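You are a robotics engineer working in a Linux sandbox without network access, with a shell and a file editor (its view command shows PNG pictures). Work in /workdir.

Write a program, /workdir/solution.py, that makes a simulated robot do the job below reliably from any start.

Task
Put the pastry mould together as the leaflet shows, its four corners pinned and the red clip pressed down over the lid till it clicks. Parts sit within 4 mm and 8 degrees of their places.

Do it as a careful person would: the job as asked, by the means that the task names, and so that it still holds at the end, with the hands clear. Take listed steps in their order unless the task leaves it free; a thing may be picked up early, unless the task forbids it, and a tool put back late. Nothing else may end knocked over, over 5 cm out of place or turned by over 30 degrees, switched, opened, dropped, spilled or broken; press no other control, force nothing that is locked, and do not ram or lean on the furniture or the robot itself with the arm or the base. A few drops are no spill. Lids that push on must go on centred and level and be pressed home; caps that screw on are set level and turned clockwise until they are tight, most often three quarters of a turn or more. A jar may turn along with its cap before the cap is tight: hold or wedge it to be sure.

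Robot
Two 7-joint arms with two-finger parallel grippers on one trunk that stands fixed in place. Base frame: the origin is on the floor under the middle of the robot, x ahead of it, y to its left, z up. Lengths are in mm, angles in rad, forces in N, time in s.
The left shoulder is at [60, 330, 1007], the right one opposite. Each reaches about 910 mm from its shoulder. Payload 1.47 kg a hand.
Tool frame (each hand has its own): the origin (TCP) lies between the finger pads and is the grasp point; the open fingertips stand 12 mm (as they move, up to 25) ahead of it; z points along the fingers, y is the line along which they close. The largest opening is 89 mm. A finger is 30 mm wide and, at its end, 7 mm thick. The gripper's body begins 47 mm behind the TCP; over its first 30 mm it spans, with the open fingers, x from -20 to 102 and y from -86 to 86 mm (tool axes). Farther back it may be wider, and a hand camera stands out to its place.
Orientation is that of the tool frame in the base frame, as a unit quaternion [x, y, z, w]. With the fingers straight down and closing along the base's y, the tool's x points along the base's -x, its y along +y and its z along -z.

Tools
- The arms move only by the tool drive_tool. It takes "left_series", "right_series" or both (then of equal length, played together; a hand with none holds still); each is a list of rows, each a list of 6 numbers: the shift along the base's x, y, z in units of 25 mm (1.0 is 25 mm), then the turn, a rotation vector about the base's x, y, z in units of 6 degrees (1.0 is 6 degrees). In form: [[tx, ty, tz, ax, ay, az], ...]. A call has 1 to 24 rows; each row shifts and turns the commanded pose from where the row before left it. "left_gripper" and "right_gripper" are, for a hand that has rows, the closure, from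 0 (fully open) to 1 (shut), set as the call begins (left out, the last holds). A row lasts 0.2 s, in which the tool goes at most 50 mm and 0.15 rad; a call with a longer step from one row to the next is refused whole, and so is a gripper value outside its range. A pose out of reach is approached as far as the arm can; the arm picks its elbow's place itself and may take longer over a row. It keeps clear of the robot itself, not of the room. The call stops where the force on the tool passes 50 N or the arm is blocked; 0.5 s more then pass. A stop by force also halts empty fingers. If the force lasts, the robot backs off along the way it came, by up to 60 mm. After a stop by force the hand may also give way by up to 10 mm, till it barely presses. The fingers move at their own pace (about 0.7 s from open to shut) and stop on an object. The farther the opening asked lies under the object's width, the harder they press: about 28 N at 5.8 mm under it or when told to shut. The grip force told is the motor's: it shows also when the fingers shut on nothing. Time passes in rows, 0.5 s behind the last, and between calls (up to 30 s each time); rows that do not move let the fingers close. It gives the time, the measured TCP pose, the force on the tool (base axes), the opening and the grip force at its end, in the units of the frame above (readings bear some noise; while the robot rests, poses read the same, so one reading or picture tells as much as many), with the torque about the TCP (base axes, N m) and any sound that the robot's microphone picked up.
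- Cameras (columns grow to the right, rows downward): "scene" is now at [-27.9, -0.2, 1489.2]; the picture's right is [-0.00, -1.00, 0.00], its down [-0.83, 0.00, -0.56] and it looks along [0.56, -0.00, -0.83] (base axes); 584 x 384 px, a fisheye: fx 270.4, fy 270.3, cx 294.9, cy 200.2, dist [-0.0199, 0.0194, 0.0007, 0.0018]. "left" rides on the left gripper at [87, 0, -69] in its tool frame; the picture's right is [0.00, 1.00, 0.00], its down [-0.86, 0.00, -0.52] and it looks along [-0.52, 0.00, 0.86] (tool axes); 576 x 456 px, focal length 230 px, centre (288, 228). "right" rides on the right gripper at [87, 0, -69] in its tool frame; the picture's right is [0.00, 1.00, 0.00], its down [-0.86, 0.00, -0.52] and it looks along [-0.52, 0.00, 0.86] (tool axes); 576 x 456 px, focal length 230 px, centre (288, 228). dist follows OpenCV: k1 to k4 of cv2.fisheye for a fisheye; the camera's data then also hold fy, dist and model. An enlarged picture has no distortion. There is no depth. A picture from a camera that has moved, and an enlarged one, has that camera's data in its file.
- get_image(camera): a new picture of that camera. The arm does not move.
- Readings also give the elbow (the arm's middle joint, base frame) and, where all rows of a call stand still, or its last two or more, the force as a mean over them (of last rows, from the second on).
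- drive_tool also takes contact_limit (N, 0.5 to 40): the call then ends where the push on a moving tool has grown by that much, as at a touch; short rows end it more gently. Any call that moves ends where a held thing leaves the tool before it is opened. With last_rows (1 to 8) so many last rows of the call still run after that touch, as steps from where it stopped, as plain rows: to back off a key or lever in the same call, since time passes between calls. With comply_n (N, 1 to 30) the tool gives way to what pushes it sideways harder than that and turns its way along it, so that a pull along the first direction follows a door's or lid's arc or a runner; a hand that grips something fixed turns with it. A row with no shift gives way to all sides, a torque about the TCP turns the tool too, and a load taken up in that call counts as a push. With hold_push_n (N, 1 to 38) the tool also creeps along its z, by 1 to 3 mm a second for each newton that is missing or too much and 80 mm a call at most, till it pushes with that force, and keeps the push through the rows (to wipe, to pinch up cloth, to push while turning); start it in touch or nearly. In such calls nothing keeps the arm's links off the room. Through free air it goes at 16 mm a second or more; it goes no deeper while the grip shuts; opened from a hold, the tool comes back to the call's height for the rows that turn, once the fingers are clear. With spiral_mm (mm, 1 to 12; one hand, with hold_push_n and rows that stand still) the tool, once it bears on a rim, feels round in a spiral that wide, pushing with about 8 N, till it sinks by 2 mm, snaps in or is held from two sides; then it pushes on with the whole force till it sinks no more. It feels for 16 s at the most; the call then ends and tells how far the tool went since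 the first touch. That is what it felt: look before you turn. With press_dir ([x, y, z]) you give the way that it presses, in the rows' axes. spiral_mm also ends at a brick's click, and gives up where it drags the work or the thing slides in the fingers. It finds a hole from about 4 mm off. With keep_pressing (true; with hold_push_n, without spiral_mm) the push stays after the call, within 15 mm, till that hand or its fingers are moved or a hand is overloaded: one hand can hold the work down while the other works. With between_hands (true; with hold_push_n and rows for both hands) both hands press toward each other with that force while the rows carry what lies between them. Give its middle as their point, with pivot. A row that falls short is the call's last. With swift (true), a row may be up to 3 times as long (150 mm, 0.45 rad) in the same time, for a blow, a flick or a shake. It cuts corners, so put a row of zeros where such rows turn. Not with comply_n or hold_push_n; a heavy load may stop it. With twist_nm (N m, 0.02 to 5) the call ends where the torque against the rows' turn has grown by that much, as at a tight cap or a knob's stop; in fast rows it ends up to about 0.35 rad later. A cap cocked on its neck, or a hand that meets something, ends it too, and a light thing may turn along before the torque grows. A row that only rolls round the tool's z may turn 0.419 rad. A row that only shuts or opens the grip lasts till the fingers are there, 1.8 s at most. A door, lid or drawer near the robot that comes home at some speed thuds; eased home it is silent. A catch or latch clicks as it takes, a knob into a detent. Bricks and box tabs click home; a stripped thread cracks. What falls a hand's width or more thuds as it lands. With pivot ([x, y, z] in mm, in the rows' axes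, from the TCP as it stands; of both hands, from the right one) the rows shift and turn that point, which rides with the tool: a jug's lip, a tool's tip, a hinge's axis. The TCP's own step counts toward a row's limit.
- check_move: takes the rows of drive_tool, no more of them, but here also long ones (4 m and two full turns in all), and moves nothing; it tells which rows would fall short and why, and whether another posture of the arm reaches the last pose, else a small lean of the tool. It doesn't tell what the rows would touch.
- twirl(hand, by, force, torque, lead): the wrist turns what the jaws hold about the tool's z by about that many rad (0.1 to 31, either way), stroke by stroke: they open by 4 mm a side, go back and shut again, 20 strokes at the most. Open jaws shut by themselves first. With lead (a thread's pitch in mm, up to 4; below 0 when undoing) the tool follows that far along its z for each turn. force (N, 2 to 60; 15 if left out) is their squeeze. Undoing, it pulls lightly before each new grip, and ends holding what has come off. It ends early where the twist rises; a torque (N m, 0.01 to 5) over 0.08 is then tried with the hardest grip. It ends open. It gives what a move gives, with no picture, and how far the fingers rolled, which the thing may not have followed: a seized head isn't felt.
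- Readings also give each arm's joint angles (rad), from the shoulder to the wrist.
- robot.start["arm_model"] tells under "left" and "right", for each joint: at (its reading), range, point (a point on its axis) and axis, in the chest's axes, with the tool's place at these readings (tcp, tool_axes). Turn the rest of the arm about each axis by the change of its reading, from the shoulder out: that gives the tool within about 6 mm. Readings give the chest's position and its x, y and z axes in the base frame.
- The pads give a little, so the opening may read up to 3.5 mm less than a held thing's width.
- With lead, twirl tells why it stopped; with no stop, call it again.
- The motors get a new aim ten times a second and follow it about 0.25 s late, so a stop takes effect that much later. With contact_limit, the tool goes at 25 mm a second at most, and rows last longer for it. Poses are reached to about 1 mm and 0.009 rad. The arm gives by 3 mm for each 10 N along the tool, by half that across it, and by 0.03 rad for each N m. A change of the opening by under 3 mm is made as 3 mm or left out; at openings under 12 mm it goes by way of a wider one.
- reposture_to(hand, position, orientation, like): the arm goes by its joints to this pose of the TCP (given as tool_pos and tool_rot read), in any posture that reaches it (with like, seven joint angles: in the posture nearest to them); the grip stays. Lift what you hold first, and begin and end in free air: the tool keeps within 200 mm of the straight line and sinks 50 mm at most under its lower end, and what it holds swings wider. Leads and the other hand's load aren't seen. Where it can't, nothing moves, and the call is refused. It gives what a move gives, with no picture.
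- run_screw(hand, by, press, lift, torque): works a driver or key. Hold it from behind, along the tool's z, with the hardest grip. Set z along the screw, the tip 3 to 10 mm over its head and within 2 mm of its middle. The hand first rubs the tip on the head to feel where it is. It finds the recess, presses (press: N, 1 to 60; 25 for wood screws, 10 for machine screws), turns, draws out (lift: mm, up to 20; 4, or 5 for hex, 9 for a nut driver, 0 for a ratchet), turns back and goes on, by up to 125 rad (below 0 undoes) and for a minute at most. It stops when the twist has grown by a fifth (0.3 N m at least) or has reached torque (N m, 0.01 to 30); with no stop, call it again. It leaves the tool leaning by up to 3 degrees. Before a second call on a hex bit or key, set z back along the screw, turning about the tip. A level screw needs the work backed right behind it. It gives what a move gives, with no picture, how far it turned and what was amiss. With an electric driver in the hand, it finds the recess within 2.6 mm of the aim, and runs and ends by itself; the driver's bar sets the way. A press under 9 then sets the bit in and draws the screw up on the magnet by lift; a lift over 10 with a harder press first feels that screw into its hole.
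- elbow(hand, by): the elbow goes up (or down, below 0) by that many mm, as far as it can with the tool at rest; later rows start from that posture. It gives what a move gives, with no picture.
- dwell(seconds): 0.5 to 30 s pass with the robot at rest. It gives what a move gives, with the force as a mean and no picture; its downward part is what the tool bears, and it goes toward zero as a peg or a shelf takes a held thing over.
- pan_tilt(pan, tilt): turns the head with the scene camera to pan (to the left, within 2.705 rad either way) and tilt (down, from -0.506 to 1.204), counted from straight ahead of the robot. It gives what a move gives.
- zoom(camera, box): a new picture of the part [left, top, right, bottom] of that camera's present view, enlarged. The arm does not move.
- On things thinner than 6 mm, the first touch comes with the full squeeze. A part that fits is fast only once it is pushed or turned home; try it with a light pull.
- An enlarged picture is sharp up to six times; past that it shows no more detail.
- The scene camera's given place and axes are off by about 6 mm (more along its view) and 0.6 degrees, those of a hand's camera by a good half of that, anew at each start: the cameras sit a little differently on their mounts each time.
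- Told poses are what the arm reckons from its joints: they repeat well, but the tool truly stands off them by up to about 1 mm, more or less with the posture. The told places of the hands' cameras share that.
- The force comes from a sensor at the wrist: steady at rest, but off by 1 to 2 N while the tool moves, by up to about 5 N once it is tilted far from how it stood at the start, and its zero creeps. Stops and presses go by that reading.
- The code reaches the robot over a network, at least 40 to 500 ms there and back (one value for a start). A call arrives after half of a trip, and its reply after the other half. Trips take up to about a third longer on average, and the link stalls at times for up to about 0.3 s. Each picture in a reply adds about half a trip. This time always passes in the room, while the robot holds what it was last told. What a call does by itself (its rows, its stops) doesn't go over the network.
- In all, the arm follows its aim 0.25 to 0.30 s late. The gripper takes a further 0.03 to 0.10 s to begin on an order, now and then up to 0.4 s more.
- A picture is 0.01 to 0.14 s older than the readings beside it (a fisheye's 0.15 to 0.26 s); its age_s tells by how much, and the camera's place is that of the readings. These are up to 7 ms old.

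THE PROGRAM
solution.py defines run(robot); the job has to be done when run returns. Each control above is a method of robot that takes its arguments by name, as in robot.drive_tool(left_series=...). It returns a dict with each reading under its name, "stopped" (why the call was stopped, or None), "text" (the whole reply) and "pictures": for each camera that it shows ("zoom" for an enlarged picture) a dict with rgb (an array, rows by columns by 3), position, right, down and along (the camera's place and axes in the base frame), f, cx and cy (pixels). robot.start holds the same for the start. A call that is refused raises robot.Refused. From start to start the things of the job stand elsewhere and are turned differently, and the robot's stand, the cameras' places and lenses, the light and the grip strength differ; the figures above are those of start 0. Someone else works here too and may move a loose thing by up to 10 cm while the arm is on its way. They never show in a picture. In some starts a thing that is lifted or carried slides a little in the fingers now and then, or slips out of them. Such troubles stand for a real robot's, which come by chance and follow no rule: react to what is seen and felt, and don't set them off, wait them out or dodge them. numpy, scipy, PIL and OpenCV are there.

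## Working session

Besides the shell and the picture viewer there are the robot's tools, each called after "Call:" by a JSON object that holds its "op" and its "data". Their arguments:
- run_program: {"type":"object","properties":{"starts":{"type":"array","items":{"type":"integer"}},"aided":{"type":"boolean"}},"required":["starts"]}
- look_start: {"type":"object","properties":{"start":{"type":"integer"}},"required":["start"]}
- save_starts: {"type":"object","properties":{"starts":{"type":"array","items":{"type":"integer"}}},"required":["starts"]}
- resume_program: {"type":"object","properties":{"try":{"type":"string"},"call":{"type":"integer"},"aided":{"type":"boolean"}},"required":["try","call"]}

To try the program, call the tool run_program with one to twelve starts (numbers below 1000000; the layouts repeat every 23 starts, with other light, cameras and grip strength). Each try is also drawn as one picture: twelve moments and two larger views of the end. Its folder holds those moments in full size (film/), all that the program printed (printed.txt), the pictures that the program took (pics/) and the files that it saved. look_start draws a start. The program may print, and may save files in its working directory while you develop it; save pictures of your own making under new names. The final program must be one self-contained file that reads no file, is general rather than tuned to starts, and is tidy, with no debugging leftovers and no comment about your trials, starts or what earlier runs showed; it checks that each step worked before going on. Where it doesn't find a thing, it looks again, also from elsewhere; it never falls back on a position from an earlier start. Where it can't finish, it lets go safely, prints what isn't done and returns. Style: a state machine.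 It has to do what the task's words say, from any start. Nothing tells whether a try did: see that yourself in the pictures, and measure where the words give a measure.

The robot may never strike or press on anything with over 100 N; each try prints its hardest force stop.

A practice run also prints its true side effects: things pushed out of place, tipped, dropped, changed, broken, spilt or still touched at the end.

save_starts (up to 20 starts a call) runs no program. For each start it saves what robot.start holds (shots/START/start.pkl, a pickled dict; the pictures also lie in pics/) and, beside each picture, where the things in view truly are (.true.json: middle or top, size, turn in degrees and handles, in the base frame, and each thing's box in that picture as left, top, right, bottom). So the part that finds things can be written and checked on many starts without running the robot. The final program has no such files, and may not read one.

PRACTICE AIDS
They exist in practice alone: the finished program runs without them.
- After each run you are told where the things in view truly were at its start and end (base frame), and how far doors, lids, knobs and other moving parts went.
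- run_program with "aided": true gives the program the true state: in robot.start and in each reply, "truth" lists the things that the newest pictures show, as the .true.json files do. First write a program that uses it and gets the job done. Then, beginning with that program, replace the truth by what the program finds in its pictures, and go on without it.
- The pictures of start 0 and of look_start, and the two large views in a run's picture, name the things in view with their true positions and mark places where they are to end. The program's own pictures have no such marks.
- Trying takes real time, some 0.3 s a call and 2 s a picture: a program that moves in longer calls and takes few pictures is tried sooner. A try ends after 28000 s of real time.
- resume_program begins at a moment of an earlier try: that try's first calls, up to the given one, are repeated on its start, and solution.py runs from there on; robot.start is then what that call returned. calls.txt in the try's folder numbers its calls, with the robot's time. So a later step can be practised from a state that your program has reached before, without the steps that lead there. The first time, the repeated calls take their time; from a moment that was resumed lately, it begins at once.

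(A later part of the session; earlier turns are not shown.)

```bash
cd /workdir; cat dev/src/00_base.py dev/src/10_kin.py dev/src/20_shapes.py
```

```text
"""Put the pastry mould together as its leaflet shows.

Lengths are in mm, angles in rad unless a name says degrees, and poses are 4x4 matrices
in the robot's base frame.
"""
import functools
import itertools
import math

import cv2
import numpy as np
from scipy import ndimage
from scipy.sparse import csgraph
from scipy.spatial.transform import Rotation

# ---------------------------------------------------------------- poses

X, Y, Z = np.eye(3)
DEG = math.pi / 180


def pose(p=(0, 0, 0), rot=None):
    T = np.eye(4)
    T[:3, 3] = p
    if rot is not None:
        T[:3, :3] = rot
    return T


def spin(vector):
    return Rotation.from_rotvec(vector).as_matrix()


def turn(axis, degrees):
    return pose(rot=spin(np.asarray(axis, float) * degrees * DEG))


def rotvec(rot):
    return Rotation.from_matrix(rot).as_rotvec()


def inv(T):
    return pose(-T[:3, :3].T @ T[:3, 3], T[:3, :3].T)


def apply(T, points):
    return np.asarray(points, float) @ T[:3, :3].T + T[:3, 3]


def shifted(T, by):
    return pose(by) @ T


def unit(v):
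    return v / (np.linalg.norm(v, axis=-1, keepdims=True) + 1e-12)


def yaw_of(T):
    return math.atan2(T[1, 0], T[0, 0]) / DEG


def tilt_of(T):
    return math.acos(np.clip(T[2, 2], -1, 1)) / DEG


def frame(p, y, z):
    """The pose at p with the given z axis, its y axis as near to y as can be."""
    z = unit(np.asarray(z, float))
    x = unit(np.cross(y, z))
    return pose(p, np.column_stack([x, np.cross(z, x), z]))


def apart(A, B):
    """Distance in mm and angle in degrees between two poses."""
    return (float(np.linalg.norm(A[:3, 3] - B[:3, 3])),
            float(np.linalg.norm(rotvec(A[:3, :3].T @ B[:3, :3]))) / DEG)


def downward(p, yaw, lean=0.0):
    """A tool pose with the fingers down and the camera looking toward yaw (degrees)."""
    return pose(p) @ turn(Z, yaw) @ turn(Y, 180 - lean)


# ---------------------------------------------------------------- arm kinematics

class Chain:
    """One arm's kinematics, for many postures at once."""

    def __init__(self, model, chest):
        self.rest = np.array(model["at"])
        self.low, self.high = np.array(model["range"]).T
        self.points = apply(chest, model["point"])
        self.axes = unit(np.array(model["axis"]) @ chest[:3, :3].T)
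        tool = Rotation.from_matrix(np.array(model["tool_axes"]).T).as_matrix()
        self.tool = chest @ pose(model["tcp"], tool)
        self.shoulder = self.points[0]
        self.cross = [np.cross(np.eye(3), axis) for axis in self.axes]

    def forward(self, q):
        """Tool poses, and each joint's place and axis."""
        rot, shift = np.tile(np.eye(3), (len(q), 1, 1)), np.zeros((len(q), 3))
        points, axes = [], []
        for j, K in enumerate(self.cross):
            points.append(rot @ self.points[j] + shift)
            axes.append(rot @ self.axes[j])
            a = (q[:, j] - self.rest[j])[:, None, None]
            rot = rot @ (np.eye(3) + np.sin(a) * K + (1 - np.cos(a)) * (K @ K))
            shift = points[-1] - rot @ self.points[j]
        T = np.tile(np.eye(4), (len(q), 1, 1))
        T[:, :3, :3], T[:, :3, 3] = rot, shift
        return T @ self.tool, np.stack(points, 1), np.stack(axes, 1)

    def solve(self, goals, q, steps, ease=0.0):
        """Least-motion steps toward the goals; ease draws the elbow up on the way."""
        q = np.array(q, float)
        for step in range(steps + 1):
            T, points, axes = self.forward(q)
            error = np.hstack([(goals[:, :3, 3] - T[:, :3, 3]) / 300,
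                               rotvec(goals[:, :3, :3] @ T[:, :3, :3].transpose(0, 2, 1))])
            if step == steps:
                return q, np.linalg.norm(error, axis=1) * 300
            J = np.concatenate([np.cross(axes, T[:, None, :3, 3] - points) / 300, axes], 2)
            Jt = J.transpose(0, 2, 1)
            wish = np.zeros_like(q)
            if step < steps - 5:
                wish[:, 2] = -ease * q[:, 2]
            rest = error[..., None] - Jt @ wish[..., None]
            dq = wish + (J @ np.linalg.solve(Jt @ J + 4e-4 * np.eye(6), rest))[..., 0]
            q += dq / np.maximum(1, np.abs(dq).max(1, keepdims=True) / 0.35)
            q[:, :6] = np.clip(q[:, :6], self.low[:6], self.high[:6])

    def postures(self, goals):
        """Elbow-up joint angles for the goals, and how much room each leaves."""
        goals = np.asarray(goals)
        way = goals[:, :3, 3] - 200 * goals[:, :3, 2] - self.shoulder
        q = np.tile([0, 0.2, 0, 1.6, 0, 1.4, 0], (len(goals), 1))
        q[:, 0] = np.arctan2(way[:, 1], way[:, 0]) * np.sign(self.axes[0, 2])
        T, _, axes = self.forward(q)
        off = Rotation.from_matrix(goals[:, :3, :3] @ T[:, :3, :3].transpose(0, 2, 1)).as_quat()
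        q[:, 6] = 2 * np.arctan2((off[:, :3] * axes[:, 6]).sum(1), off[:, 3])
        q, miss = self.solve(goals, q, 30, ease=0.6)
        q[:, 6] = (q[:, 6] + math.pi) % (2 * math.pi) - math.pi
        return q, self.room(q, miss)

    def onward(self, start, goals):
        """The joint angles in which straight moves from start end, and how much room each leaves."""
        q, miss = self.solve(np.asarray(goals), np.tile(start, (len(goals), 1)), 15)
        return q, self.room(q, miss)

    def room(self, q, miss):
        """The least distance (rad) to a joint's stop or to the stretched arm; below 0 if out of reach."""
        stops = np.minimum(q - self.low, self.high - q).min(1)
        return np.where(miss < 0.7, np.minimum(stops, q[:, 3] - 0.45), -1.0)


# ---------------------------------------------------------------- shapes

COLOURS = ("wood", "green", "red", "gold", "black", "steel", "white")


class Solid:
    """A box, or a cone about its z axis. trust says how well its edges show in pictures."""

    def __init__(self, T, half, colour, trust, radii=None, bores=()):
        self.T, self.half = T, np.array(half, float)
        self.colour, self.trust, self.radii, self.bores = colour, trust, radii, bores
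        self.inner = COLOURS.index(colour) if colour in ("green", "red", "black") and trust == 1 else -1

    def edges(self, step):
        """Rows of point, tangent and the normals of the two faces that meet there."""
        rows = []
        if self.radii is None:
            for a, s, t in itertools.product(range(3), (-1, 1), (-1, 1)):
                along, one, two = np.eye(3)[a], s * np.eye(3)[a - 1], t * np.eye(3)[a - 2]
                for u in spread(self.half[a], step * max(1, self.half[a] / 25) ** 0.6):
                    rows.append([u * along + (one + two) * self.half, along, one, two])
        else:
            rims = [(-1, self.radii[0], 1), (1, self.radii[1], 1)]
            for end, radius, outer in rims + [(end, radius, 0) for end, radius in self.bores]:
                for a in np.linspace(0, 2 * math.pi, max(12, int(7 * radius / step)), False):
                    out = np.array([math.cos(a), math.sin(a), 0])
                    rows.append([out * radius + end * self.half * Z, np.cross(Z, out), end * Z,
                                 out if outer else end * Z])
        rows = np.array(rows) @ self.T[:3, :3].T
        rows[:, 0] += self.T[:3, 3]
        return rows

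    def flanks(self, eye, step):
        """Rows of point, tangent and outward way on a cone's two outlines, as seen from the eye."""
        eye = apply(inv(self.T), eye)
        slope = (self.radii[1] - self.radii[0]) / (2 * self.half[2])
        ratio = (np.mean(self.radii) + slope * eye[2]) / (math.hypot(eye[0], eye[1]) + 1e-9)
        if abs(ratio) >= 1:
            return np.zeros((0, 3, 3))
        z = spread(self.half[2], step)[:, None]
        rows = []
        for side in (-1, 1):
            a = math.atan2(eye[1], eye[0]) + side * math.acos(ratio)
            out = np.array([math.cos(a), math.sin(a), 0])
            points = out * (np.mean(self.radii) + slope * z) + z * Z
            rows.append(np.stack(np.broadcast_arrays(points, unit(Z + slope * out), out), 1))
        rows = np.concatenate(rows) @ self.T[:3, :3].T
        rows[:, 0] += self.T[:3, 3]
        return rows

    def faces(self, step):
        """Rows of point and normal, well inside the faces."""
        rows = []
        if self.radii is None:
            for a, s in itertools.product(range(3), (-1, 1)):
                out, one, two = s * np.eye(3)[a], np.eye(3)[a - 1], np.eye(3)[a - 2]
                wide = step * max(1, min(self.half[a - 1], self.half[a - 2]) / 8) ** 0.7
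                rows += [[out * self.half + u * one + v * two, out]
                         for u in spread(self.half[a - 1], wide) for v in spread(self.half[a - 2], wide)]
        else:
            for a in np.linspace(0, 2 * math.pi, max(8, int(6.3 * self.radii[0] / step)), False):
                out = np.array([math.cos(a), math.sin(a), 0])
                rows += [[out * np.mean(self.radii) + z * Z, out] for z in spread(self.half[2], step)]
                rows += [[out * (r - 1.3) + end * self.half * Z, end * Z]
                         for end, r in zip((-1, 1), self.radii)]
        rows = np.array(rows) @ self.T[:3, :3].T
        rows[:, 0] += self.T[:3, 3]
        return rows

    def skin(self, step):
        """Points all over the surface."""
        lines = [np.linspace(-h, h, int(2 * h / step) + 2) for h in self.half]
        if self.radii is None:
            grid = np.stack(np.meshgrid(*lines), -1).reshape(-1, 3)
            return apply(self.T, grid[(np.abs(grid) > self.half - 1e-6).any(1)])
        a = np.linspace(0, 2 * math.pi, max(8, int(6.3 * max(self.radii) / step)), False)
        radii = np.linspace(*self.radii, len(lines[2]))
        return apply(self.T, [[r * math.cos(b), r * math.sin(b), z]
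                              for z, r in zip(lines[2], radii) for b in a])


def spread(half, step):
    n = max(1, round(2 * half / step))
    return (np.arange(n) + 0.5) / n * 2 * half - half


def box(x, y, z, colour=None, trust=1.0, T=np.eye(4)):
    spans = np.array([(-s, s) if np.isscalar(s) else s for s in (x, y, z)], float)
    return Solid(T @ pose(spans.mean(1)), np.abs(spans[:, 1] - spans[:, 0]) / 2, colour, trust)


def cone(x, y, z, radii, colour=None, trust=1.0, bores=()):
    return Solid(pose((x, y, np.mean(z))), (min(radii), min(radii), (z[1] - z[0]) / 2),
                 colour, trust, radii, bores)


class Bulk:
    """Solids in one frame, for tests of sight and of clearance."""

    def __init__(self, placed, count=None):
        frames = [inv(T @ solid.T) for shape, T in placed for solid in shape.solids[:count]]
        solids = [solid for shape, _ in placed for solid in shape.solids[:count]]
        self.into = np.array(frames).reshape(-1, 4, 4)
        self.half = np.array([solid.half for solid in solids]).reshape(-1, 1, 3)
        self.round = np.array([solid.radii is not None for solid in solids], bool)[:, None]

    def local(self, points):
        return points @ self.into[:, :3, :3].transpose(0, 2, 1) + self.into[:, None, :3, 3]

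    def hides(self, points, eye, margin=-0.2):
        p = self.local(points)
        way = self.local(eye[None]) - p + 1e-9
        half = self.half + margin
        one, two = (-half - p) / way, (half - p) / way
        enter, leave = np.minimum(one, two).max(2), np.maximum(one, two).min(2)
        a, b = (way[..., :2] ** 2).sum(2), (way[..., :2] * p[..., :2]).sum(2)
        root = np.sqrt(np.maximum(b * b - a * ((p[..., :2] ** 2).sum(2) - half[..., 0] ** 2), 0))
        enter = np.where(self.round, np.maximum(enter, (-b - root) / a), enter)
        leave = np.where(self.round, np.minimum(leave, (-b + root) / a), leave)
        return ((leave < 1) & (leave > np.maximum(enter, 0))).any(0)

    def distance(self, points):
        """Each point's distance from the nearest solid, below zero inside one."""
        p = self.local(points)
        out = np.abs(p) - self.half
        radial = np.hypot(p[..., 0], p[..., 1]) - self.half[..., 0]
        out[..., 0] = np.where(self.round, radial, out[..., 0])
        out[..., 1] = np.where(self.round, -1e3, out[..., 1])
        return (np.linalg.norm(np.maximum(out, 0), axis=2) + np.minimum(out.max(2), 0)).min(0, initial=1e3)


class Edges:
    """Points on edges. inner names the colour that has to end at the edge, where that is sure."""

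    def __init__(self, rows, weight, inner):
        self.rows, self.weight, self.inner = rows, weight, inner
        self.points, self.tangents, self.outward = rows[:, 0], rows[:, 1], rows[:, 2]

    def only(self, keep):
        return Edges(self.rows[keep], self.weight[keep], self.inner[keep])


class Shape:
    """A rigid part. symmetry is the turn about z (degrees) that leaves it the same; 0: any."""

    def __init__(self, name, solids, symmetry=360, step=2.5, marks=()):
        self.name, self.solids, self.symmetry, self.step = name, solids, symmetry, step
        self.bulk = Bulk([(self, np.eye(4))])
        self.drawn = [solid for solid in solids + list(marks) if solid.trust > 0]
        rows = [solid.edges(step) for solid in self.drawn]
        self.rims = np.concatenate(rows)
        self.trust = np.repeat([solid.trust for solid in self.drawn], [len(r) for r in rows])
        self.inner = np.repeat([solid.inner for solid in self.drawn], [len(r) for r in rows])
        self.skin = np.concatenate([solid.skin(2 * step) for solid in solids])
        painted = [solid for solid in solids if solid.colour]
        rows = [solid.faces(2 * step) for solid in painted]
        self.faces = np.concatenate(rows)
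        self.paint = np.repeat([COLOURS.index(solid.colour) for solid in painted],
                               [len(r) for r in rows])
        low, high = self.skin.min(0), self.skin.max(0)
        self.centre, self.half = (low + high) / 2, (high - low) / 2
        self.radius = np.linalg.norm(self.half)

    def outline(self, eye):
        """The edges that show from the eye."""
        facing = np.einsum("nij,nj->ni", self.rims[:, 2:], unit(eye - self.rims[:, 0])) > 0.03
        faces = facing.sum(1)
        parts = [(np.stack([self.rims[:, 0], self.rims[:, 1], self.rims[:, 2:].sum(1)], 1),
                  self.trust * np.array([0, 1, 0.5])[faces], np.where(faces == 1, self.inner, -1))]
        for solid in self.drawn:
            if solid.radii is not None and solid.half[2] > 2:
                rows = solid.flanks(eye, self.step)
                parts.append((rows, np.full(len(rows), solid.trust), np.full(len(rows), solid.inner)))
        edges = Edges(*(np.concatenate(column) for column in zip(*parts)))
        edges = edges.only(edges.weight > 0)
        return edges.only(~self.bulk.hides(edges.points, eye))

    def patches(self, eye, up):
        """Points and colours of the faces that show from the eye; steel mirrors unless it faces up."""
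        points, normals = self.faces[:, 0], self.faces[:, 1]
        keep = (normals * unit(eye - points)).sum(1) > 0.4
        keep &= (self.paint != COLOURS.index("steel")) | (normals @ up > 0.7)
        keep[keep] = ~self.bulk.hides(points[keep], eye)
        return points[keep], self.paint[keep]


def wall_shape(name, half, foot, knuckle):
    """x runs along the wall and y toward its ribbed side, which faces out of the mould."""
    solids = [box(half, 1.5, (2.5, 70), "steel"), box(foot, 7, (0, 3), "steel", 0.7)]
    for side in (-1, 1):
        centre = (side * (half + 8.5), 6.5)
        solids.append(cone(*centre, knuckle, (5.75, 5.75), "steel", bores=((1, 3.3), (-1, 3.3))))
        web = pose((*centre, 0)) @ turn(Z, 90 - side * 63)
        solids.append(box((-14, -4), 1.5, (knuckle[0] + 1, knuckle[1] - 1), None, 0, web))
    return Shape(name, solids)


def mirrored(x, y, z, colour, trust):
    return [box(np.multiply(x, s), np.multiply(y, t), z, colour, trust)
            for s in (-1, 1) for t in (-1, 1)]


WORKTOP, FLOOR, WALL_HEIGHT, BOARD_HEIGHT = 740.0, 7, 70, 12
LONG = wall_shape("long wall", 88, 80, (14.5, 31.5))
SHORT = wall_shape("short wall", 33, 24, (48.7, 66))
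SOLE = Shape("sole", [box(118, 64, (0, 6.1), "black"), box(81.5, 26.5, (6.1, 11.4), "black", 0.3)]
             + [box((s * 98.5, s * 101.5), 24, (6.1, 10.4), None, 0.15) for s in (-1, 1)]
             + mirrored((20, 80), (43.5, 46.5), (6.1, 10.4), None, 0.15)
             + mirrored((9.2, 13.2), (47, 56.5), (6.1, 12), None, 0.15), 180, 3)
LID = Shape("lid", [box(89, 37, (6.3, 9), "steel"), box(31.7, 5.4, (9, 23), "black")]
            + [box(86.5, (s * 29.5, s * 31.7), (0, 6.3), None, 0.3) for s in (-1, 1)]
            + [box((s * 84.3, s * 86.5), 29.5, (0, 6.3), None, 0.3) for s in (-1, 1)], 180,
            marks=[cone(s * 60, 0, (6.3, 9), (8.2, 8.2), trust=0.7) for s in (-1, 1)])
CLIP = Shape("clip", [box(8, 52.5, (87.5, 90.5), "red"), box(7, 13.8, (90.5, 106.5), "black")]
             + [box(8, (s * 49.5, s * 52.5), (0, 87.5), "red") for s in (-1, 1)], 180)
PIN = Shape("pin", [cone(0, 0, (56.2, 79.6), (5.35, 5.35), "gold"), cone(0, 0, (2.5, 56.2), (2, 2)),
                    cone(0, 0, (0, 2.5), (0.6, 2), trust=0.3)], 0, 1.5)
CHIMNEY = Shape("chimney", [cone(0, 0, (14, 36), (12, 13.5), "white", bores=((1, 10.4),)),
                            cone(0, 0, (2.5, 14), (7.3, 7.3), "white", 0.7),
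                            cone(0, 0, (0, 2.5), (5.5, 7.3), None, 0.5, ((-1, 4),))], 0, 1.5)
WALL_BOARD = Shape("wall board", [box(130, 135, (0, 11), "green")], 180, 4)
LID_BOARD = Shape("lid board", [box(130, 135, (0, 11), "green")]
                  + [cone(x, 5, (12, 44), (9, 9), trust=0.5) for x in (-98, -53, -8, 37)]
                  + [cone(x, -70, (12, 19), (12, 12), None, 0.5, ((1, 8.3),)) for x in (-95, -31)]
                  + [box(3, 7, (12, 25), None, 0.3, pose((85 + x, -55 + y, 0)))
                     for x in (-12, 12) for y in (-51, 51)], step=4)
LEAFLET = Shape("leaflet", [box(210, (-2, 150), (-30, 282), None, 0, turn(X, -20)),
                            box(210, (-3, -2), (0, 60), "white", 0, turn(X, -20)),
                            box(210, (-22, -8), (-1, 0), "wood", 0)]
                + [box((s * 225, s * 245), (0, 70), (-1, 0), "wood", 0) for s in (-1, 1)],
                step=5, marks=[box(210, (-4, -3.4), (0, 1))])

HOLES = {LONG: [(-96.5, 6.5, 23), (96.5, 6.5, 23)], SHORT: [(-41.5, 6.5, 57.3), (41.5, 6.5, 57.3)],
         LID: [(-60, 0, 5), (60, 0, 5)]}

FULL_GAP = 88.8


def tip_ahead(gap):
    """How far the fingertips stand ahead of the TCP at this opening."""
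    return float(np.interp(gap, (0, 10, 27, 40, 53, 62, 71, 80, 89),
                           (24.5, 25.1, 25.3, 24.5, 22.8, 21, 18.8, 15.9, 12.3)))


class Outfit:
    """A piece of the robot: solids, and points on them with the margin that each should keep."""

    def __init__(self, groups):
        self.solids = [solid for solids, _, _ in groups for solid in solids]
        skins = [np.concatenate([solid.skin(step) for solid in solids]) for solids, step, _ in groups]
        self.skin = np.concatenate(skins)
        self.margin = np.repeat([margin for _, _, margin in groups], [len(skin) for skin in skins])
        self.bulk = Bulk([(self, np.eye(4))])
        self.centre = (self.skin.min(0) + self.skin.max(0)) / 2
        self.half = self.skin.max(0) - self.centre


@functools.lru_cache(None)
def hand_shape(gap):
    """The gripper in its tool frame, at an opening of whole millimetres."""
    tip, side = tip_ahead(gap), gap / 2
    pads, links = [], []
    for s in (-1, 1):
        pads.append(box(15, (s * side, s * (side + 6.5)), (tip - 37, tip)))
        links += [box(9, (s * (side + 3), s * (side + 14)), (tip - 48, tip - 10)),
                  box(15, (s * min(side + 3, 25), s * (side + 22)), (-60, tip - 37)),
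                  box(9, (s * (side + 3), s * (56 + gap / 3)), (-80, tip - 54))]
    body = [box(24, 52, (-80, -47)), box(40, 56, (-150, -80)), box((70, 104), 15, (-88, -54)),
            box((30, 90), 7, (-130, -88)), box((-58, -30), 18, (-120, -74)),
            cone(0, 0, (-290, -150), (52, 52))]
    return Outfit([(pads, 4.5, 0.0), (links, 7, 1.0), (body, 13, 6.0)])


FOREARM = Outfit([([cone(0, 0, (-50, 400), (62, 62))], 40, 0.0)])
UPPER_ARM = Outfit([([cone(0, 0, (-50, 350), (62, 62))], 40, 0.0)])
UNSEEN = Outfit([([box((250, 1100), 800, (0, 135)), box((790, 1100), 800, (0, 270))], 400, 0.0)])


class Thing:
    """A shape at a pose."""

    def __init__(self, shape, T):
        self.shape, self.T = shape, T

    @property
    def centre(self):
        return apply(self.T, self.shape.centre)

    @property
    def skin(self):
        return apply(self.T, self.shape.skin)


def bulk_of(things, count=None):
    return Bulk([(thing.shape, thing.T) for thing in things], count)


def distances(points, things, far=40.0):
    """Each point's distance from the nearest of the things, up to far."""
    result = np.full(len(points), far)
    for thing in things:
        local = apply(inv(thing.T), points)
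        near = (np.abs(local - thing.shape.centre) < thing.shape.half + far).all(1)
        if near.any():
            result[near] = np.minimum(result[near], thing.shape.bulk.distance(local[near]))
    return result
```

```bash
cd /workdir; cat dev/src/30_fit.py
```

```text
# ---------------------------------------------------------------- pictures and fitting

SLOPE_UNIT = np.float32(1 / 20000)


def step_pose(d):
    return pose(d[:3], spin(d[3:]))


def pose_of(picture):
    axes = np.column_stack([picture["right"], picture["down"], picture["along"]])
    return pose(picture["position"], Rotation.from_matrix(axes).as_matrix())


def ramp(value, none, full):
    return np.clip((value - none) / (full - none), 0, 1)


class Mount:
    """How a camera truly sits, against where it is said to sit."""

    def __init__(self, spread_mm, spread_degrees):
        self.error = np.zeros(6)
        self.spread = np.repeat([spread_mm, spread_degrees * DEG], 3)
        self.wood = None

    def balance(self, views, table):
        """Take the worktop's colour in these pictures as this camera's reference."""
        grid = np.stack(np.meshgrid(np.arange(350, 850, 10), np.arange(-450, 650, 10), table), -1)
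        tones = []
        for view in views:
            pixels = view.project(grid.reshape(-1, 3))[0]
            tones.append(view.sample(view.tone(), pixels[None])[0][view.inside(pixels)])
        tones = np.concatenate(tones)
        warm = tones[(tones[:, 1] > 0.03) & (tones[:, 2] < -0.12)]
        self.wood = np.median(warm[warm[:, 0] > np.percentile(warm[:, 0], 80) - 0.5], 0)


class View:
    """A picture without distortion, with the hands as they stood when it was taken."""

    def __init__(self, picture, mount, hands):
        self.rgb, self.mount, self.hands = picture["rgb"], mount, hands
        self.f, self.middle = picture["f"], np.array([picture["cx"], picture["cy"]])
        self.told = pose_of(picture)
        self.error = np.zeros(6)
        self.cover = bulk_of(hands)
        light = np.log(self.rgb.astype(np.float32) + 25)
        light = cv2.GaussianBlur(light, (0, 0), 0.9)
        self.slopes = [cv2.Sobel(light, cv2.CV_32F, *d, scale=1 / 8 / SLOPE_UNIT).astype(np.int16)
                       for d in ((1, 0), (0, 1))]

    @property
    def T(self):
        return self.told @ step_pose(self.mount.error + self.error)

    def tone(self):
        """Brightness, redness and blueness on a logarithmic scale."""
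        light = np.log(cv2.GaussianBlur(self.rgb, (0, 0), 1).astype(np.float32) + 10)
        return light @ np.float32([[1 / 3, 1, 0], [1 / 3, -1, -1], [1 / 3, 0, 1]])

    def grain(self):
        """For each pixel, the squared slope as a vector at twice the slope's angle."""
        gx, gy = (slope * SLOPE_UNIT for slope in self.slopes)
        return np.dstack([(gx * gx - gy * gy).sum(2), 2 * (gx * gy).sum(2)])

    def colours(self):
        """How well each pixel goes with each of COLOURS, from 0 to 255."""
        bright, red, blue = np.moveaxis(self.tone() - self.mount.wood, 2, 0)
        grey = ramp(blue, 0.04, 0.14) * ramp(red, -0.4, -0.3) * ramp(red, 0.25, 0.12)
        maps = [ramp(np.abs(red), 0.2, 0.12) * ramp(np.abs(blue), 0.22, 0.14) * ramp(bright, -0.9, -0.6),
                ramp(red, -0.22, -0.33), ramp(red, 0.3, 0.5), ramp(blue, -0.12, -0.3),
                grey * ramp(bright, -0.25, -0.65), grey * ramp(bright, -0.9, -0.6),
                grey * ramp(bright, -0.8, -0.45)]
        return (255 * np.array(maps)).astype(np.uint8)

    def project(self, points):
        q = apply(inv(self.T), points)
        return self.middle + self.f * q[..., :2] / np.maximum(q[..., 2:], 1), q

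    def inside(self, pixels, border=3):
        return ((pixels > border) & (pixels < np.array(self.rgb.shape[1::-1]) - 1 - border)).all(-1)

    def sample(self, image, pixels):
        return cv2.remap(image, pixels.astype(np.float32), None, cv2.INTER_LINEAR,
                         borderMode=cv2.BORDER_REPLICATE)

    def shows(self, thing):
        pixel, q = self.project(thing.centre)
        return q[2] > 10 and self.inside(pixel, -self.f * thing.shape.radius / q[2])

    def visible(self, thing, others):
        """The thing's edges in its own frame, less those that are out of sight."""
        eye = self.T[:3, 3]
        edges = thing.shape.outline(apply(inv(thing.T), eye))
        edges = edges.only(self.inside(self.project(apply(thing.T, edges.points))[0]))
        world = apply(thing.T, edges.points)
        return edges.only(~(self.cover.hides(world, eye, 0.8) | others.hides(world, eye)))

    def match(self, T, edges, reach):
        """Look across each edge point, as far as reach (mm), for the picture's own edge."""
        world = apply(T, edges.points)
        pixels, q = self.project(world)
        along, outward = (self.project(world + 0.1 * way @ T[:3, :3].T)[0] - pixels
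                          for way in (edges.tangents, edges.outward))
        scale = self.f / np.maximum(q[:, 2], 20)
        weight = edges.weight * np.minimum(1, np.linalg.norm(along, axis=1) * 10 / scale)
        along = unit(along)
        normal = along[:, ::-1] * (-1, 1)
        normal *= np.where((normal * outward).sum(1, keepdims=True) < 0, -1, 1)
        span = max(2.0, reach * np.median(scale))
        stride = max(0.5, span / 24)
        offsets = np.arange(-math.ceil(span / stride), math.ceil(span / stride) + 1) * stride
        probes = pixels[:, None] + offsets[:, None] * normal[:, None]
        gx, gy = (self.sample(slope, probes) * SLOPE_UNIT for slope in self.slopes)
        across = np.linalg.norm(gx * normal[:, :1, None] + gy * normal[:, 1:, None], axis=2)
        beside = np.linalg.norm(gx * along[:, :1, None] + gy * along[:, 1:, None], axis=2)
        edge = across[:, 1:-1]
        peak = (edge >= across[:, :-2]) & (edge > across[:, 2:]) & (edge > 1.7 * beside[:, 1:-1])
        firm = peak * edge ** 2 / (edge ** 2 + 0.035 ** 2)
        for colour in set(edges.inner) - {-1}:
            rows = edges.inner == colour
            inner, outer = (self.sample(self.colours[colour], probes[rows, 1:-1] + k * normal[rows, None])
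                            for k in (-2.5, 3))
            firm[rows] *= 0.15 + 0.85 * ramp(inner.astype(int) - outer, 0, 100)
        best = (firm * edge ** 0.3 * np.exp(-1.5 * (offsets[1:-1] / span) ** 2)).argmax(1)
        rows = np.arange(len(best))
        before, at, after = (across[rows, best + k] for k in range(3))
        shift = 0.5 * (before - after) / np.minimum(before - 2 * at + after, -1e-6)
        offset = offsets[best + 1] + stride * np.clip(shift, -0.5, 0.5)
        slope = np.column_stack([normal, -(normal * q[:, :2]).sum(1) / q[:, 2]]) * scale[:, None]
        return dict(offset=offset, firm=firm[rows, best], weight=weight, span=span, scale=scale,
                    slope=slope, q=q, world=world)


def cover_for(thing, others):
    """The other things that stand near enough to hide a part of this one."""
    return bulk_of([other for other in others if other is not thing
                    and np.linalg.norm(other.centre - thing.centre)
                    < other.shape.radius + thing.shape.radius + 60])


LOOSE = np.repeat([20.0, 20 * DEG], 3)
WOBBLE = np.repeat([0.5, 0.08 * DEG], 3)


def fit(views, things, reaches, spreads=None, others=(), calibrate=False, wobble=False):
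    """Move the things till their edges lie on those of the pictures.

    spreads gives for each thing how far it may be off (base axes, about its centre; a 6x6
    root of the covariance, six deviations, or None for a thing that stays). With calibrate
    the cameras' mounts are fitted too, with wobble each picture's own small error.
    """
    spreads = [LOOSE] * len(things) if spreads is None else spreads
    free = [(thing, s) for thing, s in zip(things, spreads) if s is not None]
    free += [(mount, mount.spread) for mount in {view.mount for view in views} if calibrate]
    free += [(view, WOBBLE) for view in views if wobble]
    slot = {id(item): slice(6 * k, 6 * k + 6) for k, (item, _) in enumerate(free)}
    prior, moved = np.zeros((6 * len(free),) * 2), np.zeros(6 * len(free))
    for item, s in free:
        root = np.linalg.inv(np.diag(s) if np.ndim(s) == 1 else s)
        prior[slot[id(item)], slot[id(item)]] = root.T @ root
        moved[slot[id(item)]] = getattr(item, "error", 0)
    pairs = []
    for count, reach in enumerate(reaches):
        if count % 3 == 0:
            pairs = []
            for thing in things:
                cover = cover_for(thing, (*things, *others))
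                pairs += [(thing, view, view.visible(thing, cover)) for view in views
                          if view.shows(thing)]
            pairs = [pair for pair in pairs if len(pair[2].points) > 5]
        if not pairs:
            return
        blocks = []
        for thing, view, edges in pairs:
            m = view.match(thing.T, edges, reach)
            J = np.zeros((len(m["q"]), len(moved)))
            push = m["slope"] @ view.T[:3, :3].T
            if id(thing) in slot:
                J[:, slot[id(thing)]] = np.hstack([push, np.cross(m["world"] - thing.centre, push)])
            for item in (view, view.mount):
                if id(item) in slot:
                    J[:, slot[id(item)]] = -np.hstack([m["slope"], np.cross(m["q"], m["slope"])])
            noise = np.hypot(0.7, 0.3 * m["scale"]) * 2.5
            blocks.append((J, m["offset"], m["weight"] * m["firm"] / noise ** 2,
                           np.full(len(J), max(0.8, m["span"] / 3))))
        J, offset, weight, width = (np.concatenate(column) for column in zip(*blocks))
        d = np.zeros(len(moved))
        for widen in (2.5, 1.5, 1, 1):
            w = weight / (1 + ((offset - J @ d) / (width * widen)) ** 2) ** 2
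            d = np.linalg.solve((J.T * w) @ J + prior, (J.T * w) @ offset - prior @ moved)
        moved += d
        for item, _ in free:
            part = d[slot[id(item)]]
            if isinstance(item, Thing):
                item.T = pose(item.centre) @ step_pose(part) @ pose(-item.centre) @ item.T
            else:
                item.error = item.error + part


def grid(pivot, axis, degrees, xs=(0,), ys=(0,), zs=(0,)):
    """Moves in the base frame: turns about the pivot's axis and shifts along its axes."""
    turns = np.array([turn(axis, a) for a in degrees])
    moves = np.repeat(turns[:, None], len(xs) * len(ys) * len(zs), 1)
    moves[..., :3, 3] = list(itertools.product(xs, ys, zs))
    return pivot @ moves.reshape(-1, 4, 4) @ inv(pivot)


def scan(views, thing, moves, others, count=3):
    """Of the poses that the moves lead to, a few distinct ones whose edges the pictures show best."""
    cover, score = cover_for(thing, others), np.zeros(len(moves))
    for view in (view for view in views if view.shows(thing)):
        edges = view.visible(thing, cover)
        if len(edges.points) > 5:
            edges = edges.only(np.linspace(0, len(edges.points) - 1, 120).astype(int))
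            ends = [apply(thing.T, edges.points + k * edges.tangents) for k in (0, 0.1)]
            for first in range(0, len(moves), 2000):
                some = moves[first:first + 2000]
                here, there = (view.project(end @ some[:, :3, :3].transpose(0, 2, 1) + some[:, None, :3, 3])[0]
                               for end in ends)
                u, v = np.moveaxis(unit(there - here), 2, 0)
                a, b = np.moveaxis(view.sample(view.grain, here), 2, 0)
                along = (a * (v * v - u * u) - b * 2 * u * v) / (np.hypot(a, b) + 0.04 ** 2)
                score[first:first + 2000] += ramp(along, 0.3, 1) @ edges.weight
    corners = apply(thing.T, thing.shape.centre + thing.shape.half * [[1, 1, 1], [-1, -1, -1], [1, -1, -1]])
    corners = corners @ moves[:, :3, :3].transpose(0, 2, 1) + moves[:, None, :3, 3]
    found = []
    for _ in range(count):
        best = score.argmax()
        found.append(moves[best] @ thing.T)
        score[np.linalg.norm(corners - corners[best], axis=2).max(1) < 2.5] = -1
    return found


def agreement(views, thing, others=(), slack=0.8):
    """The share of the thing's visible edges that the pictures show, and how much is visible."""
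    cover = cover_for(thing, others)
    found = total = 0.0
    for view in (view for view in views if view.shows(thing)):
        edges = view.visible(thing, cover)
        if len(edges.points) > 5:
            m = view.match(thing.T, edges, 2 * slack)
            near = np.exp(-0.5 * (m["offset"] / np.maximum(0.8, slack * m["scale"])) ** 2)
            found += (m["weight"] * m["firm"] * near).sum()
            total += m["weight"].sum()
    return found / (total + 5), total


def colouring(views, thing, others=()):
    """The mean share, over the thing's colours, of its visible faces that look as they should."""
    cover = cover_for(thing, others)
    found, total = np.zeros((2, len(COLOURS)))
    for view in (view for view in views if view.shows(thing)):
        eye = view.T[:3, 3]
        points, paint = thing.shape.patches(apply(inv(thing.T), eye), thing.T[2, :3])
        world = apply(thing.T, points)
        pixels = view.project(world)[0]
        keep = view.inside(pixels) & ~view.cover.hides(world, eye, 0.8) & ~cover.hides(world, eye)
        columns, rows = np.rint(pixels[keep]).astype(int).T
        np.add.at(found, paint[keep], view.colours[paint[keep], rows, columns] / 255)
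        np.add.at(total, paint[keep], 1)
    weight = np.minimum(total, 10)
    return (weight @ (found / np.maximum(total, 1)) + 0.5) / (weight.sum() + 1)
```

```bash
cd /workdir; cat dev/src/40_search.py
```

```text
# ---------------------------------------------------------------- searching the worktop

CELL, LEVEL, BINS, RIM = 2.5, 4.0, 12, 24
BASES = (SOLE, WALL_BOARD, LID_BOARD)


def evidence(view, table):
    """Pictures of how firmly an edge of each level direction, or each colour, shows near a pixel."""
    power = np.hypot(view.grain[..., 0], view.grain[..., 1])
    angle = 0.5 * np.arctan2(view.grain[..., 1], view.grain[..., 0])
    nx, ny = np.cos(angle), np.sin(angle)
    v, u = np.indices(angle.shape, np.float32)
    ridge = np.ones(angle.shape, bool)
    for side in (-1, 1):
        ridge &= power >= view.sample(power, np.dstack([u + side * nx, v + side * ny]))
    T = view.T
    slant = -(nx * (u - view.middle[0]) + ny * (v - view.middle[1])) / view.f
    normal = np.dstack([nx, ny, slant]) @ T[:3, :3].T
    heading = np.arctan2(normal[..., 0], -normal[..., 1]) / math.pi * BINS
    firm = ridge * power / (power + 0.04 ** 2)
    scale = view.f * max(-T[2, 2], 0.5) / (T[2, 3] - table - 30)
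    disc = cv2.getStructuringElement(cv2.MORPH_ELLIPSE, (2 * round(2.2 * scale) + 1,) * 2)
    maps = []
    for b in range(BINS):
        off = np.abs((heading - b + BINS / 2) % BINS - BINS / 2)
        near = cv2.dilate((255 * firm * ramp(off, 1.5, 0.7)).astype(np.uint8), disc)
        clutter = cv2.blur(near, (round(24 * scale),) * 2)
        maps.append(cv2.subtract(near, clutter // 3 * 2))
    maps += [cv2.dilate(colour, disc) for colour in view.colours]
    clear = np.full(angle.shape, 255, np.uint8)
    for hand in view.hands:
        for solid in hand.shape.solids:
            pixels, q = view.project(apply(hand.T, solid.skin(100)))
            if q[:, 2].min() > 5:
                cv2.fillConvexPoly(clear, cv2.convexHull(pixels.astype(np.int32)), 0)
    clear = cv2.erode(clear, disc)
    maps = np.dstack(maps + [clear]) & clear[..., None]
    return [np.ascontiguousarray(maps[..., k:k + 4]) for k in range(0, maps.shape[2], 4)]


class Relief:
    """What several pictures agree on, over a piece of the worktop, level by level."""

    def __init__(self, views, table, low, high):
        self.views, self.table, self.low = views, table, np.array(low, float)
        self.size = np.ceil((np.array(high) - low) / CELL).astype(int)
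        self.maps = [evidence(view, table) for view in views]
        self.levels = {}

    def level(self, k):
        if k not in self.levels:
            nx, ny = self.size + 2 * RIM
            total = np.zeros((5, nx, ny, 4), np.uint16)
            for view, maps in zip(self.views, self.maps):
                into = inv(view.T)
                corner = apply(into, (*(self.low - RIM * CELL), self.table + k * LEVEL))
                lens = np.array([[view.f, 0, view.middle[0]], [0, view.f, view.middle[1]], [0, 0, 1]])
                H = lens @ np.column_stack([into[:3, 1] * CELL, into[:3, 0] * CELL, corner])
                for part, image in zip(total, maps):
                    part += cv2.warpPerspective(image, H, (ny, nx),
                                                flags=cv2.WARP_INVERSE_MAP | cv2.INTER_NEAREST)
            total = np.moveaxis(total, 3, 1).reshape(20, nx, ny)
            self.levels[k] = (total[:-1] * (255 / (total[-1] + np.float32(90)))).astype(np.uint8)
        return self.levels[k]

    def search(self, shape, rest, count):
        """The likeliest poses of the shape when it rests so, each with a score from 0 to 1."""
        points, headings, paints = features(shape, rest)
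        levels = [self.level(k) for k in np.rint(points[:, 2] / LEVEL).astype(int)]
        span = (shape.symmetry or 1) if abs(rest[2, 2]) > 0.99 else 360
        reach = np.hypot(points[:, 0], points[:, 1]).max()
        yaws = np.linspace(0, span, math.ceil(span / min(15, 4.5 / reach / DEG)), False)
        nx, ny = self.size
        best, best_yaw = np.zeros((nx, ny), np.uint16), np.zeros((nx, ny), np.float32)
        for yaw in yaws:
            cells = np.rint(apply(turn(Z, yaw), points)[:, :2] / CELL).astype(int) + RIM
            channels = np.where(paints < 0, np.rint((headings + yaw) / 180 * BINS) % BINS, BINS + paints)
            score = np.zeros((nx, ny), np.uint16)
            for level, channel, (i, j) in zip(levels, channels.astype(int), cells):
                part = level[channel, max(i, 0):max(i + nx, 0), max(j, 0):max(j + ny, 0)]
                score[max(-i, 0):, max(-j, 0):][:part.shape[0], :part.shape[1]] += part
            best_yaw[score > best] = yaw
            np.maximum(best, score, out=best)
        found, clear = [], round((120 if shape in BASES else min(22, 0.8 * reach)) / CELL)
        for _ in range(count):
            i, j = np.unravel_index(best.argmax(), best.shape)
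            place = pose((*(self.low + CELL * np.array([i, j])), self.table))
            found.append((best[i, j] / 255 / len(points), place @ turn(Z, best_yaw[i, j]) @ rest))
            best[max(i - clear, 0):i + clear + 1, max(j - clear, 0):j + clear + 1] = 0
        return found


def features(shape, rest):
    """Level edges and coloured faces of a resting shape that show from above."""
    edges, faces = [], []
    for eye in ((0, 0, 400), (150, 0, 400), (-150, 0, 400), (0, 150, 400), (0, -150, 400)):
        seen = shape.outline(apply(inv(rest), eye))
        points, tangents, weight = seen.points, seen.tangents @ rest[:3, :3].T, seen.weight
        edges.append(np.column_stack([apply(rest, points), np.arctan2(tangents[:, 1], tangents[:, 0]) / DEG,
                                      -np.ones(len(points)), weight * (np.abs(tangents[:, 2]) < 0.35)]))
        points, paints = shape.patches(apply(inv(rest), eye), rest[2, :3])
        faces.append(np.column_stack([apply(rest, points), np.zeros(len(points)), paints,
                                      1 / np.bincount(paints, minlength=1)[paints]]))
    rows = []
    for part, count in zip(map(np.concatenate, (edges, faces)), (30, 90) if shape is LEAFLET else (90, 30)):
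        steps = np.cumsum(part[:, 5])
        rows.append(part[np.searchsorted(steps, (np.arange(count) + 0.5) / count * steps[-1])])
    rows = np.concatenate(rows)
    return rows[:, :3], rows[:, 3], rows[:, 4]


def resting(shape, degrees, height=0):
    """The shape tipped by so much, its middle over the origin and its lowest point at that height."""
    T = turn(Y if shape is CLIP else X, degrees) @ pose(-shape.centre)
    return shifted(T, Z * (height - apply(T, shape.skin)[:, 2].min()))


TIPS = {LONG: (0, 92, -90), SHORT: (0, 93, -86), CHIMNEY: (0, 40, 86, 180), PIN: (0,), LID: (0,), CLIP: (0,)}
FALLEN = {PIN: (90,), LID: (157,), CLIP: (90,)}


def rests(shape, *tables):
    """The ways in which the shape may rest on the worktop or on a board."""
    if shape not in TIPS:
        return [np.eye(4)]
    return [resting(shape, tip, height) for table in tables or (TIPS, FALLEN)
            for tip in table.get(shape, ()) for height in (0, BOARD_HEIGHT)]


def squared(thing, rest, table):
    """The thing's pose, with the slope and the height that the rest gives it."""
    shape, up, now = thing.shape, rest[2, :3], thing.T[2, :3]
    if not shape.symmetry:
        up = np.array([*(math.hypot(*up[:2]) * unit(now[:2])), up[2]])
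    elif shape.symmetry == 180 and up[:2] @ now[:2] < 0:
        up = up * (-1, -1, 1)
    axis = np.cross(up, now)
    rot = thing.T[:3, :3] @ spin(unit(axis) * math.atan2(np.linalg.norm(axis), up @ now))
    return pose((*thing.centre[:2], table + apply(rest, shape.centre)[2]), rot) @ pose(-shape.centre)


def levelled(T, before):
    """A round thing's pose, rolled so that its y axis is level if it lies, else as it was before."""
    return frame(T[:3, 3], np.cross(Z, T[:3, 2]) if 10 < tilt_of(T) < 170 else before[:3, 1], T[:3, 2])


def twins(shape, T):
    """The pose, and the one that looks much like it."""
    return [T, T @ turn(Z, 180)] if shape in (LONG, SHORT, LID_BOARD) else [T]


SETTLE = (5, 4, 3, 2.5, 2, 1.5)
RESTING = np.array([8, 8, 4, 6 * DEG, 6 * DEG, 8 * DEG])
SQUARE = np.array([4, 4, 0.15, 0.15 * DEG, 0.15 * DEG, 4 * DEG])
FLAT = np.array([15, 15, 0.05, 0.01 * DEG, 0.01 * DEG, 10 * DEG])


def merit(views, thing, others=()):
    """How well the pictures bear the thing out, from 0 to 1."""
    share, amount = agreement(views, thing, others)
    return share * (0.35 + 0.65 * colouring(views, thing, others)) * min(1, amount / 40)


def enough(shape):
    """The merit from which a thing is believed; the bare mould's rim alone looks rather like the lid."""
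    return {PIN: 0.24, LID: 0.45}.get(shape, 0.3)


def best_fit(views, shape, guesses, others, spread=None):
    """Each guess fitted to the pictures, as (merit, thing), the best first."""
    spread = (FLAT if shape in BASES else RESTING) if spread is None else spread
    tried = []
    for T in guesses:
        thing = Thing(shape, T)
        fit(views, [thing], SETTLE, [spread], others)
        tried.append((merit(views, thing, others), thing))
    return sorted(tried, key=lambda entry: -entry[0])


def refit(views, thing, moves, others, spread):
    """Fit the thing where it is thought to be, or after one of the moves if that is clearly better."""
    worth, fitted = best_fit(views, thing.shape, [thing.T], others, spread)[0]
    rival, moved = best_fit(views, thing.shape, scan(views, thing, moves, others), others, spread)[0]
    doubt = 0.04 + 4 / (agreement(views, moved, others)[1] + 1)
    if rival > max(worth + doubt, enough(thing.shape)):
        worth, fitted = rival, moved
    thing.T = fitted.T
    return worth


def settle(views, thing, others, table):
    """A thing that seems to rest nearly flat is taken to rest flat, unless the pictures gainsay it."""
    def distance(T):
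        return abs(apply(T, thing.shape.centre)[2] - thing.centre[2]) / 5 + apart(T, thing.T)[1] / 10

    T = min((squared(thing, rest, table) for rest in rests(thing.shape)), key=distance)
    if thing.shape in TIPS and distance(T) < 1.3:
        worth, flat = best_fit(views, thing.shape, [T], others, SQUARE)[0]
        if worth > (0.6 if thing.shape is PIN else 0.82) * merit(views, thing, others):
            thing.T = flat.T


def clashes(thing, others, table):
    """Whether the thing would stick in the worktop or take up another thing's room."""
    skin = thing.skin
    if skin[:, 2].min() < table - 6:
        return True
    for other in others:
        gap = np.linalg.norm(other.centre - thing.centre)
        if gap < other.shape.radius + thing.shape.radius:
            distance = bulk_of([other], 1).distance(skin)
            if other.shape in BASES:
                if (distance < -2.5).mean() > 0.1 or distance.min() < -5:
                    return True
            elif (distance < 4).mean() > 0.3 or gap < 10:
                return True
    return False


def polish(views, shape, guesses, others):
    """The best fit near the guesses; a thing that fits poorly may be propped up on something."""
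    worth, thing = best_fit(views, shape, [twin for T in guesses for twin in twins(shape, T)], others)[0]
    if shape in TIPS and tilt_of(thing.T) > 20 and 0.15 < worth < 0.5:
        axes = (X, Z) if shape.symmetry else [unit(np.cross(thing.T[2, :3], Z))]
        guesses = [T @ pose(shape.centre) @ turn(axis, a) @ pose(-shape.centre)
                   for T in twins(shape, thing.T) for axis in axes for a in (-22, -11, 11, 22)]
        worth, thing = max([(worth, thing), best_fit(views, shape, guesses, others)[0]], key=lambda e: e[0])
    return worth, thing


def find(relief, shape, count, known, ways, hints=()):
    """Up to count things of this shape that rest in one of these ways, the best first."""
    guesses = sorted((guess for rest in ways for guess in relief.search(shape, rest, count + 3)),
                     key=lambda guess: -guess[0])
    guesses = [T for _, T in guesses if not clashes(Thing(shape, T), known, relief.table)]
    guesses = [twin for T in [*hints, *guesses[:5 * count + 3]] for twin in twins(shape, T)]
    found = []
    for worth, thing in best_fit(relief.views, shape, guesses, known):
        if len(found) < count and worth > 0.6 * enough(shape) and not clashes(thing, known + found, relief.table):
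            worth, thing = polish(relief.views, shape, [thing.T], known + found)
            if worth > enough(shape) and not clashes(thing, known + found, relief.table):
                settle(relief.views, thing, known, relief.table)
                thing.T = thing.T if shape.symmetry else levelled(thing.T, np.eye(4))
                found.append(thing)
    return found


def find_leaflet(relief):
    """The leaflet stands at the back, with bare wood before its foot."""
    return Thing(LEAFLET, relief.search(LEAFLET, np.eye(4), 1)[0][1])


class Worktop:
    """A map of the worktop."""

    def __init__(self, relief):
        level = relief.level(0)[BINS:, RIM:-RIM, RIM:-RIM]
        wood = ndimage.binary_opening(level[COLOURS.index("wood")] > 110, iterations=4)
        top = ndimage.binary_closing(np.pad(wood | (level[COLOURS.index("green")] > 128), 12), iterations=12)
        self.low = relief.low - 12 * CELL
        self.inside = ndimage.distance_transform_edt(ndimage.binary_fill_holes(top)) * CELL

    def lookup(self, chart, points):
        cells = (np.asarray(points)[..., :2] - self.low) / CELL
        return ndimage.map_coordinates(chart, np.moveaxis(cells, -1, 0), order=0)

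    def inset(self, points):
        """How far the points lie inside the worktop's edges."""
        return self.lookup(self.inside, points)

    def clearance(self, points, things):
        """How far the points lie from the ground that the things cover."""
        free = np.ones(self.inside.shape, np.uint8)
        for thing in things:
            cells = (thing.skin[:, 1::-1] - self.low[::-1]) / CELL
            cv2.fillConvexPoly(free, cv2.convexHull(np.rint(cells).astype(np.int32)), 0)
        return self.lookup(cv2.distanceTransform(free, cv2.DIST_L2, 5) * CELL, points)
```

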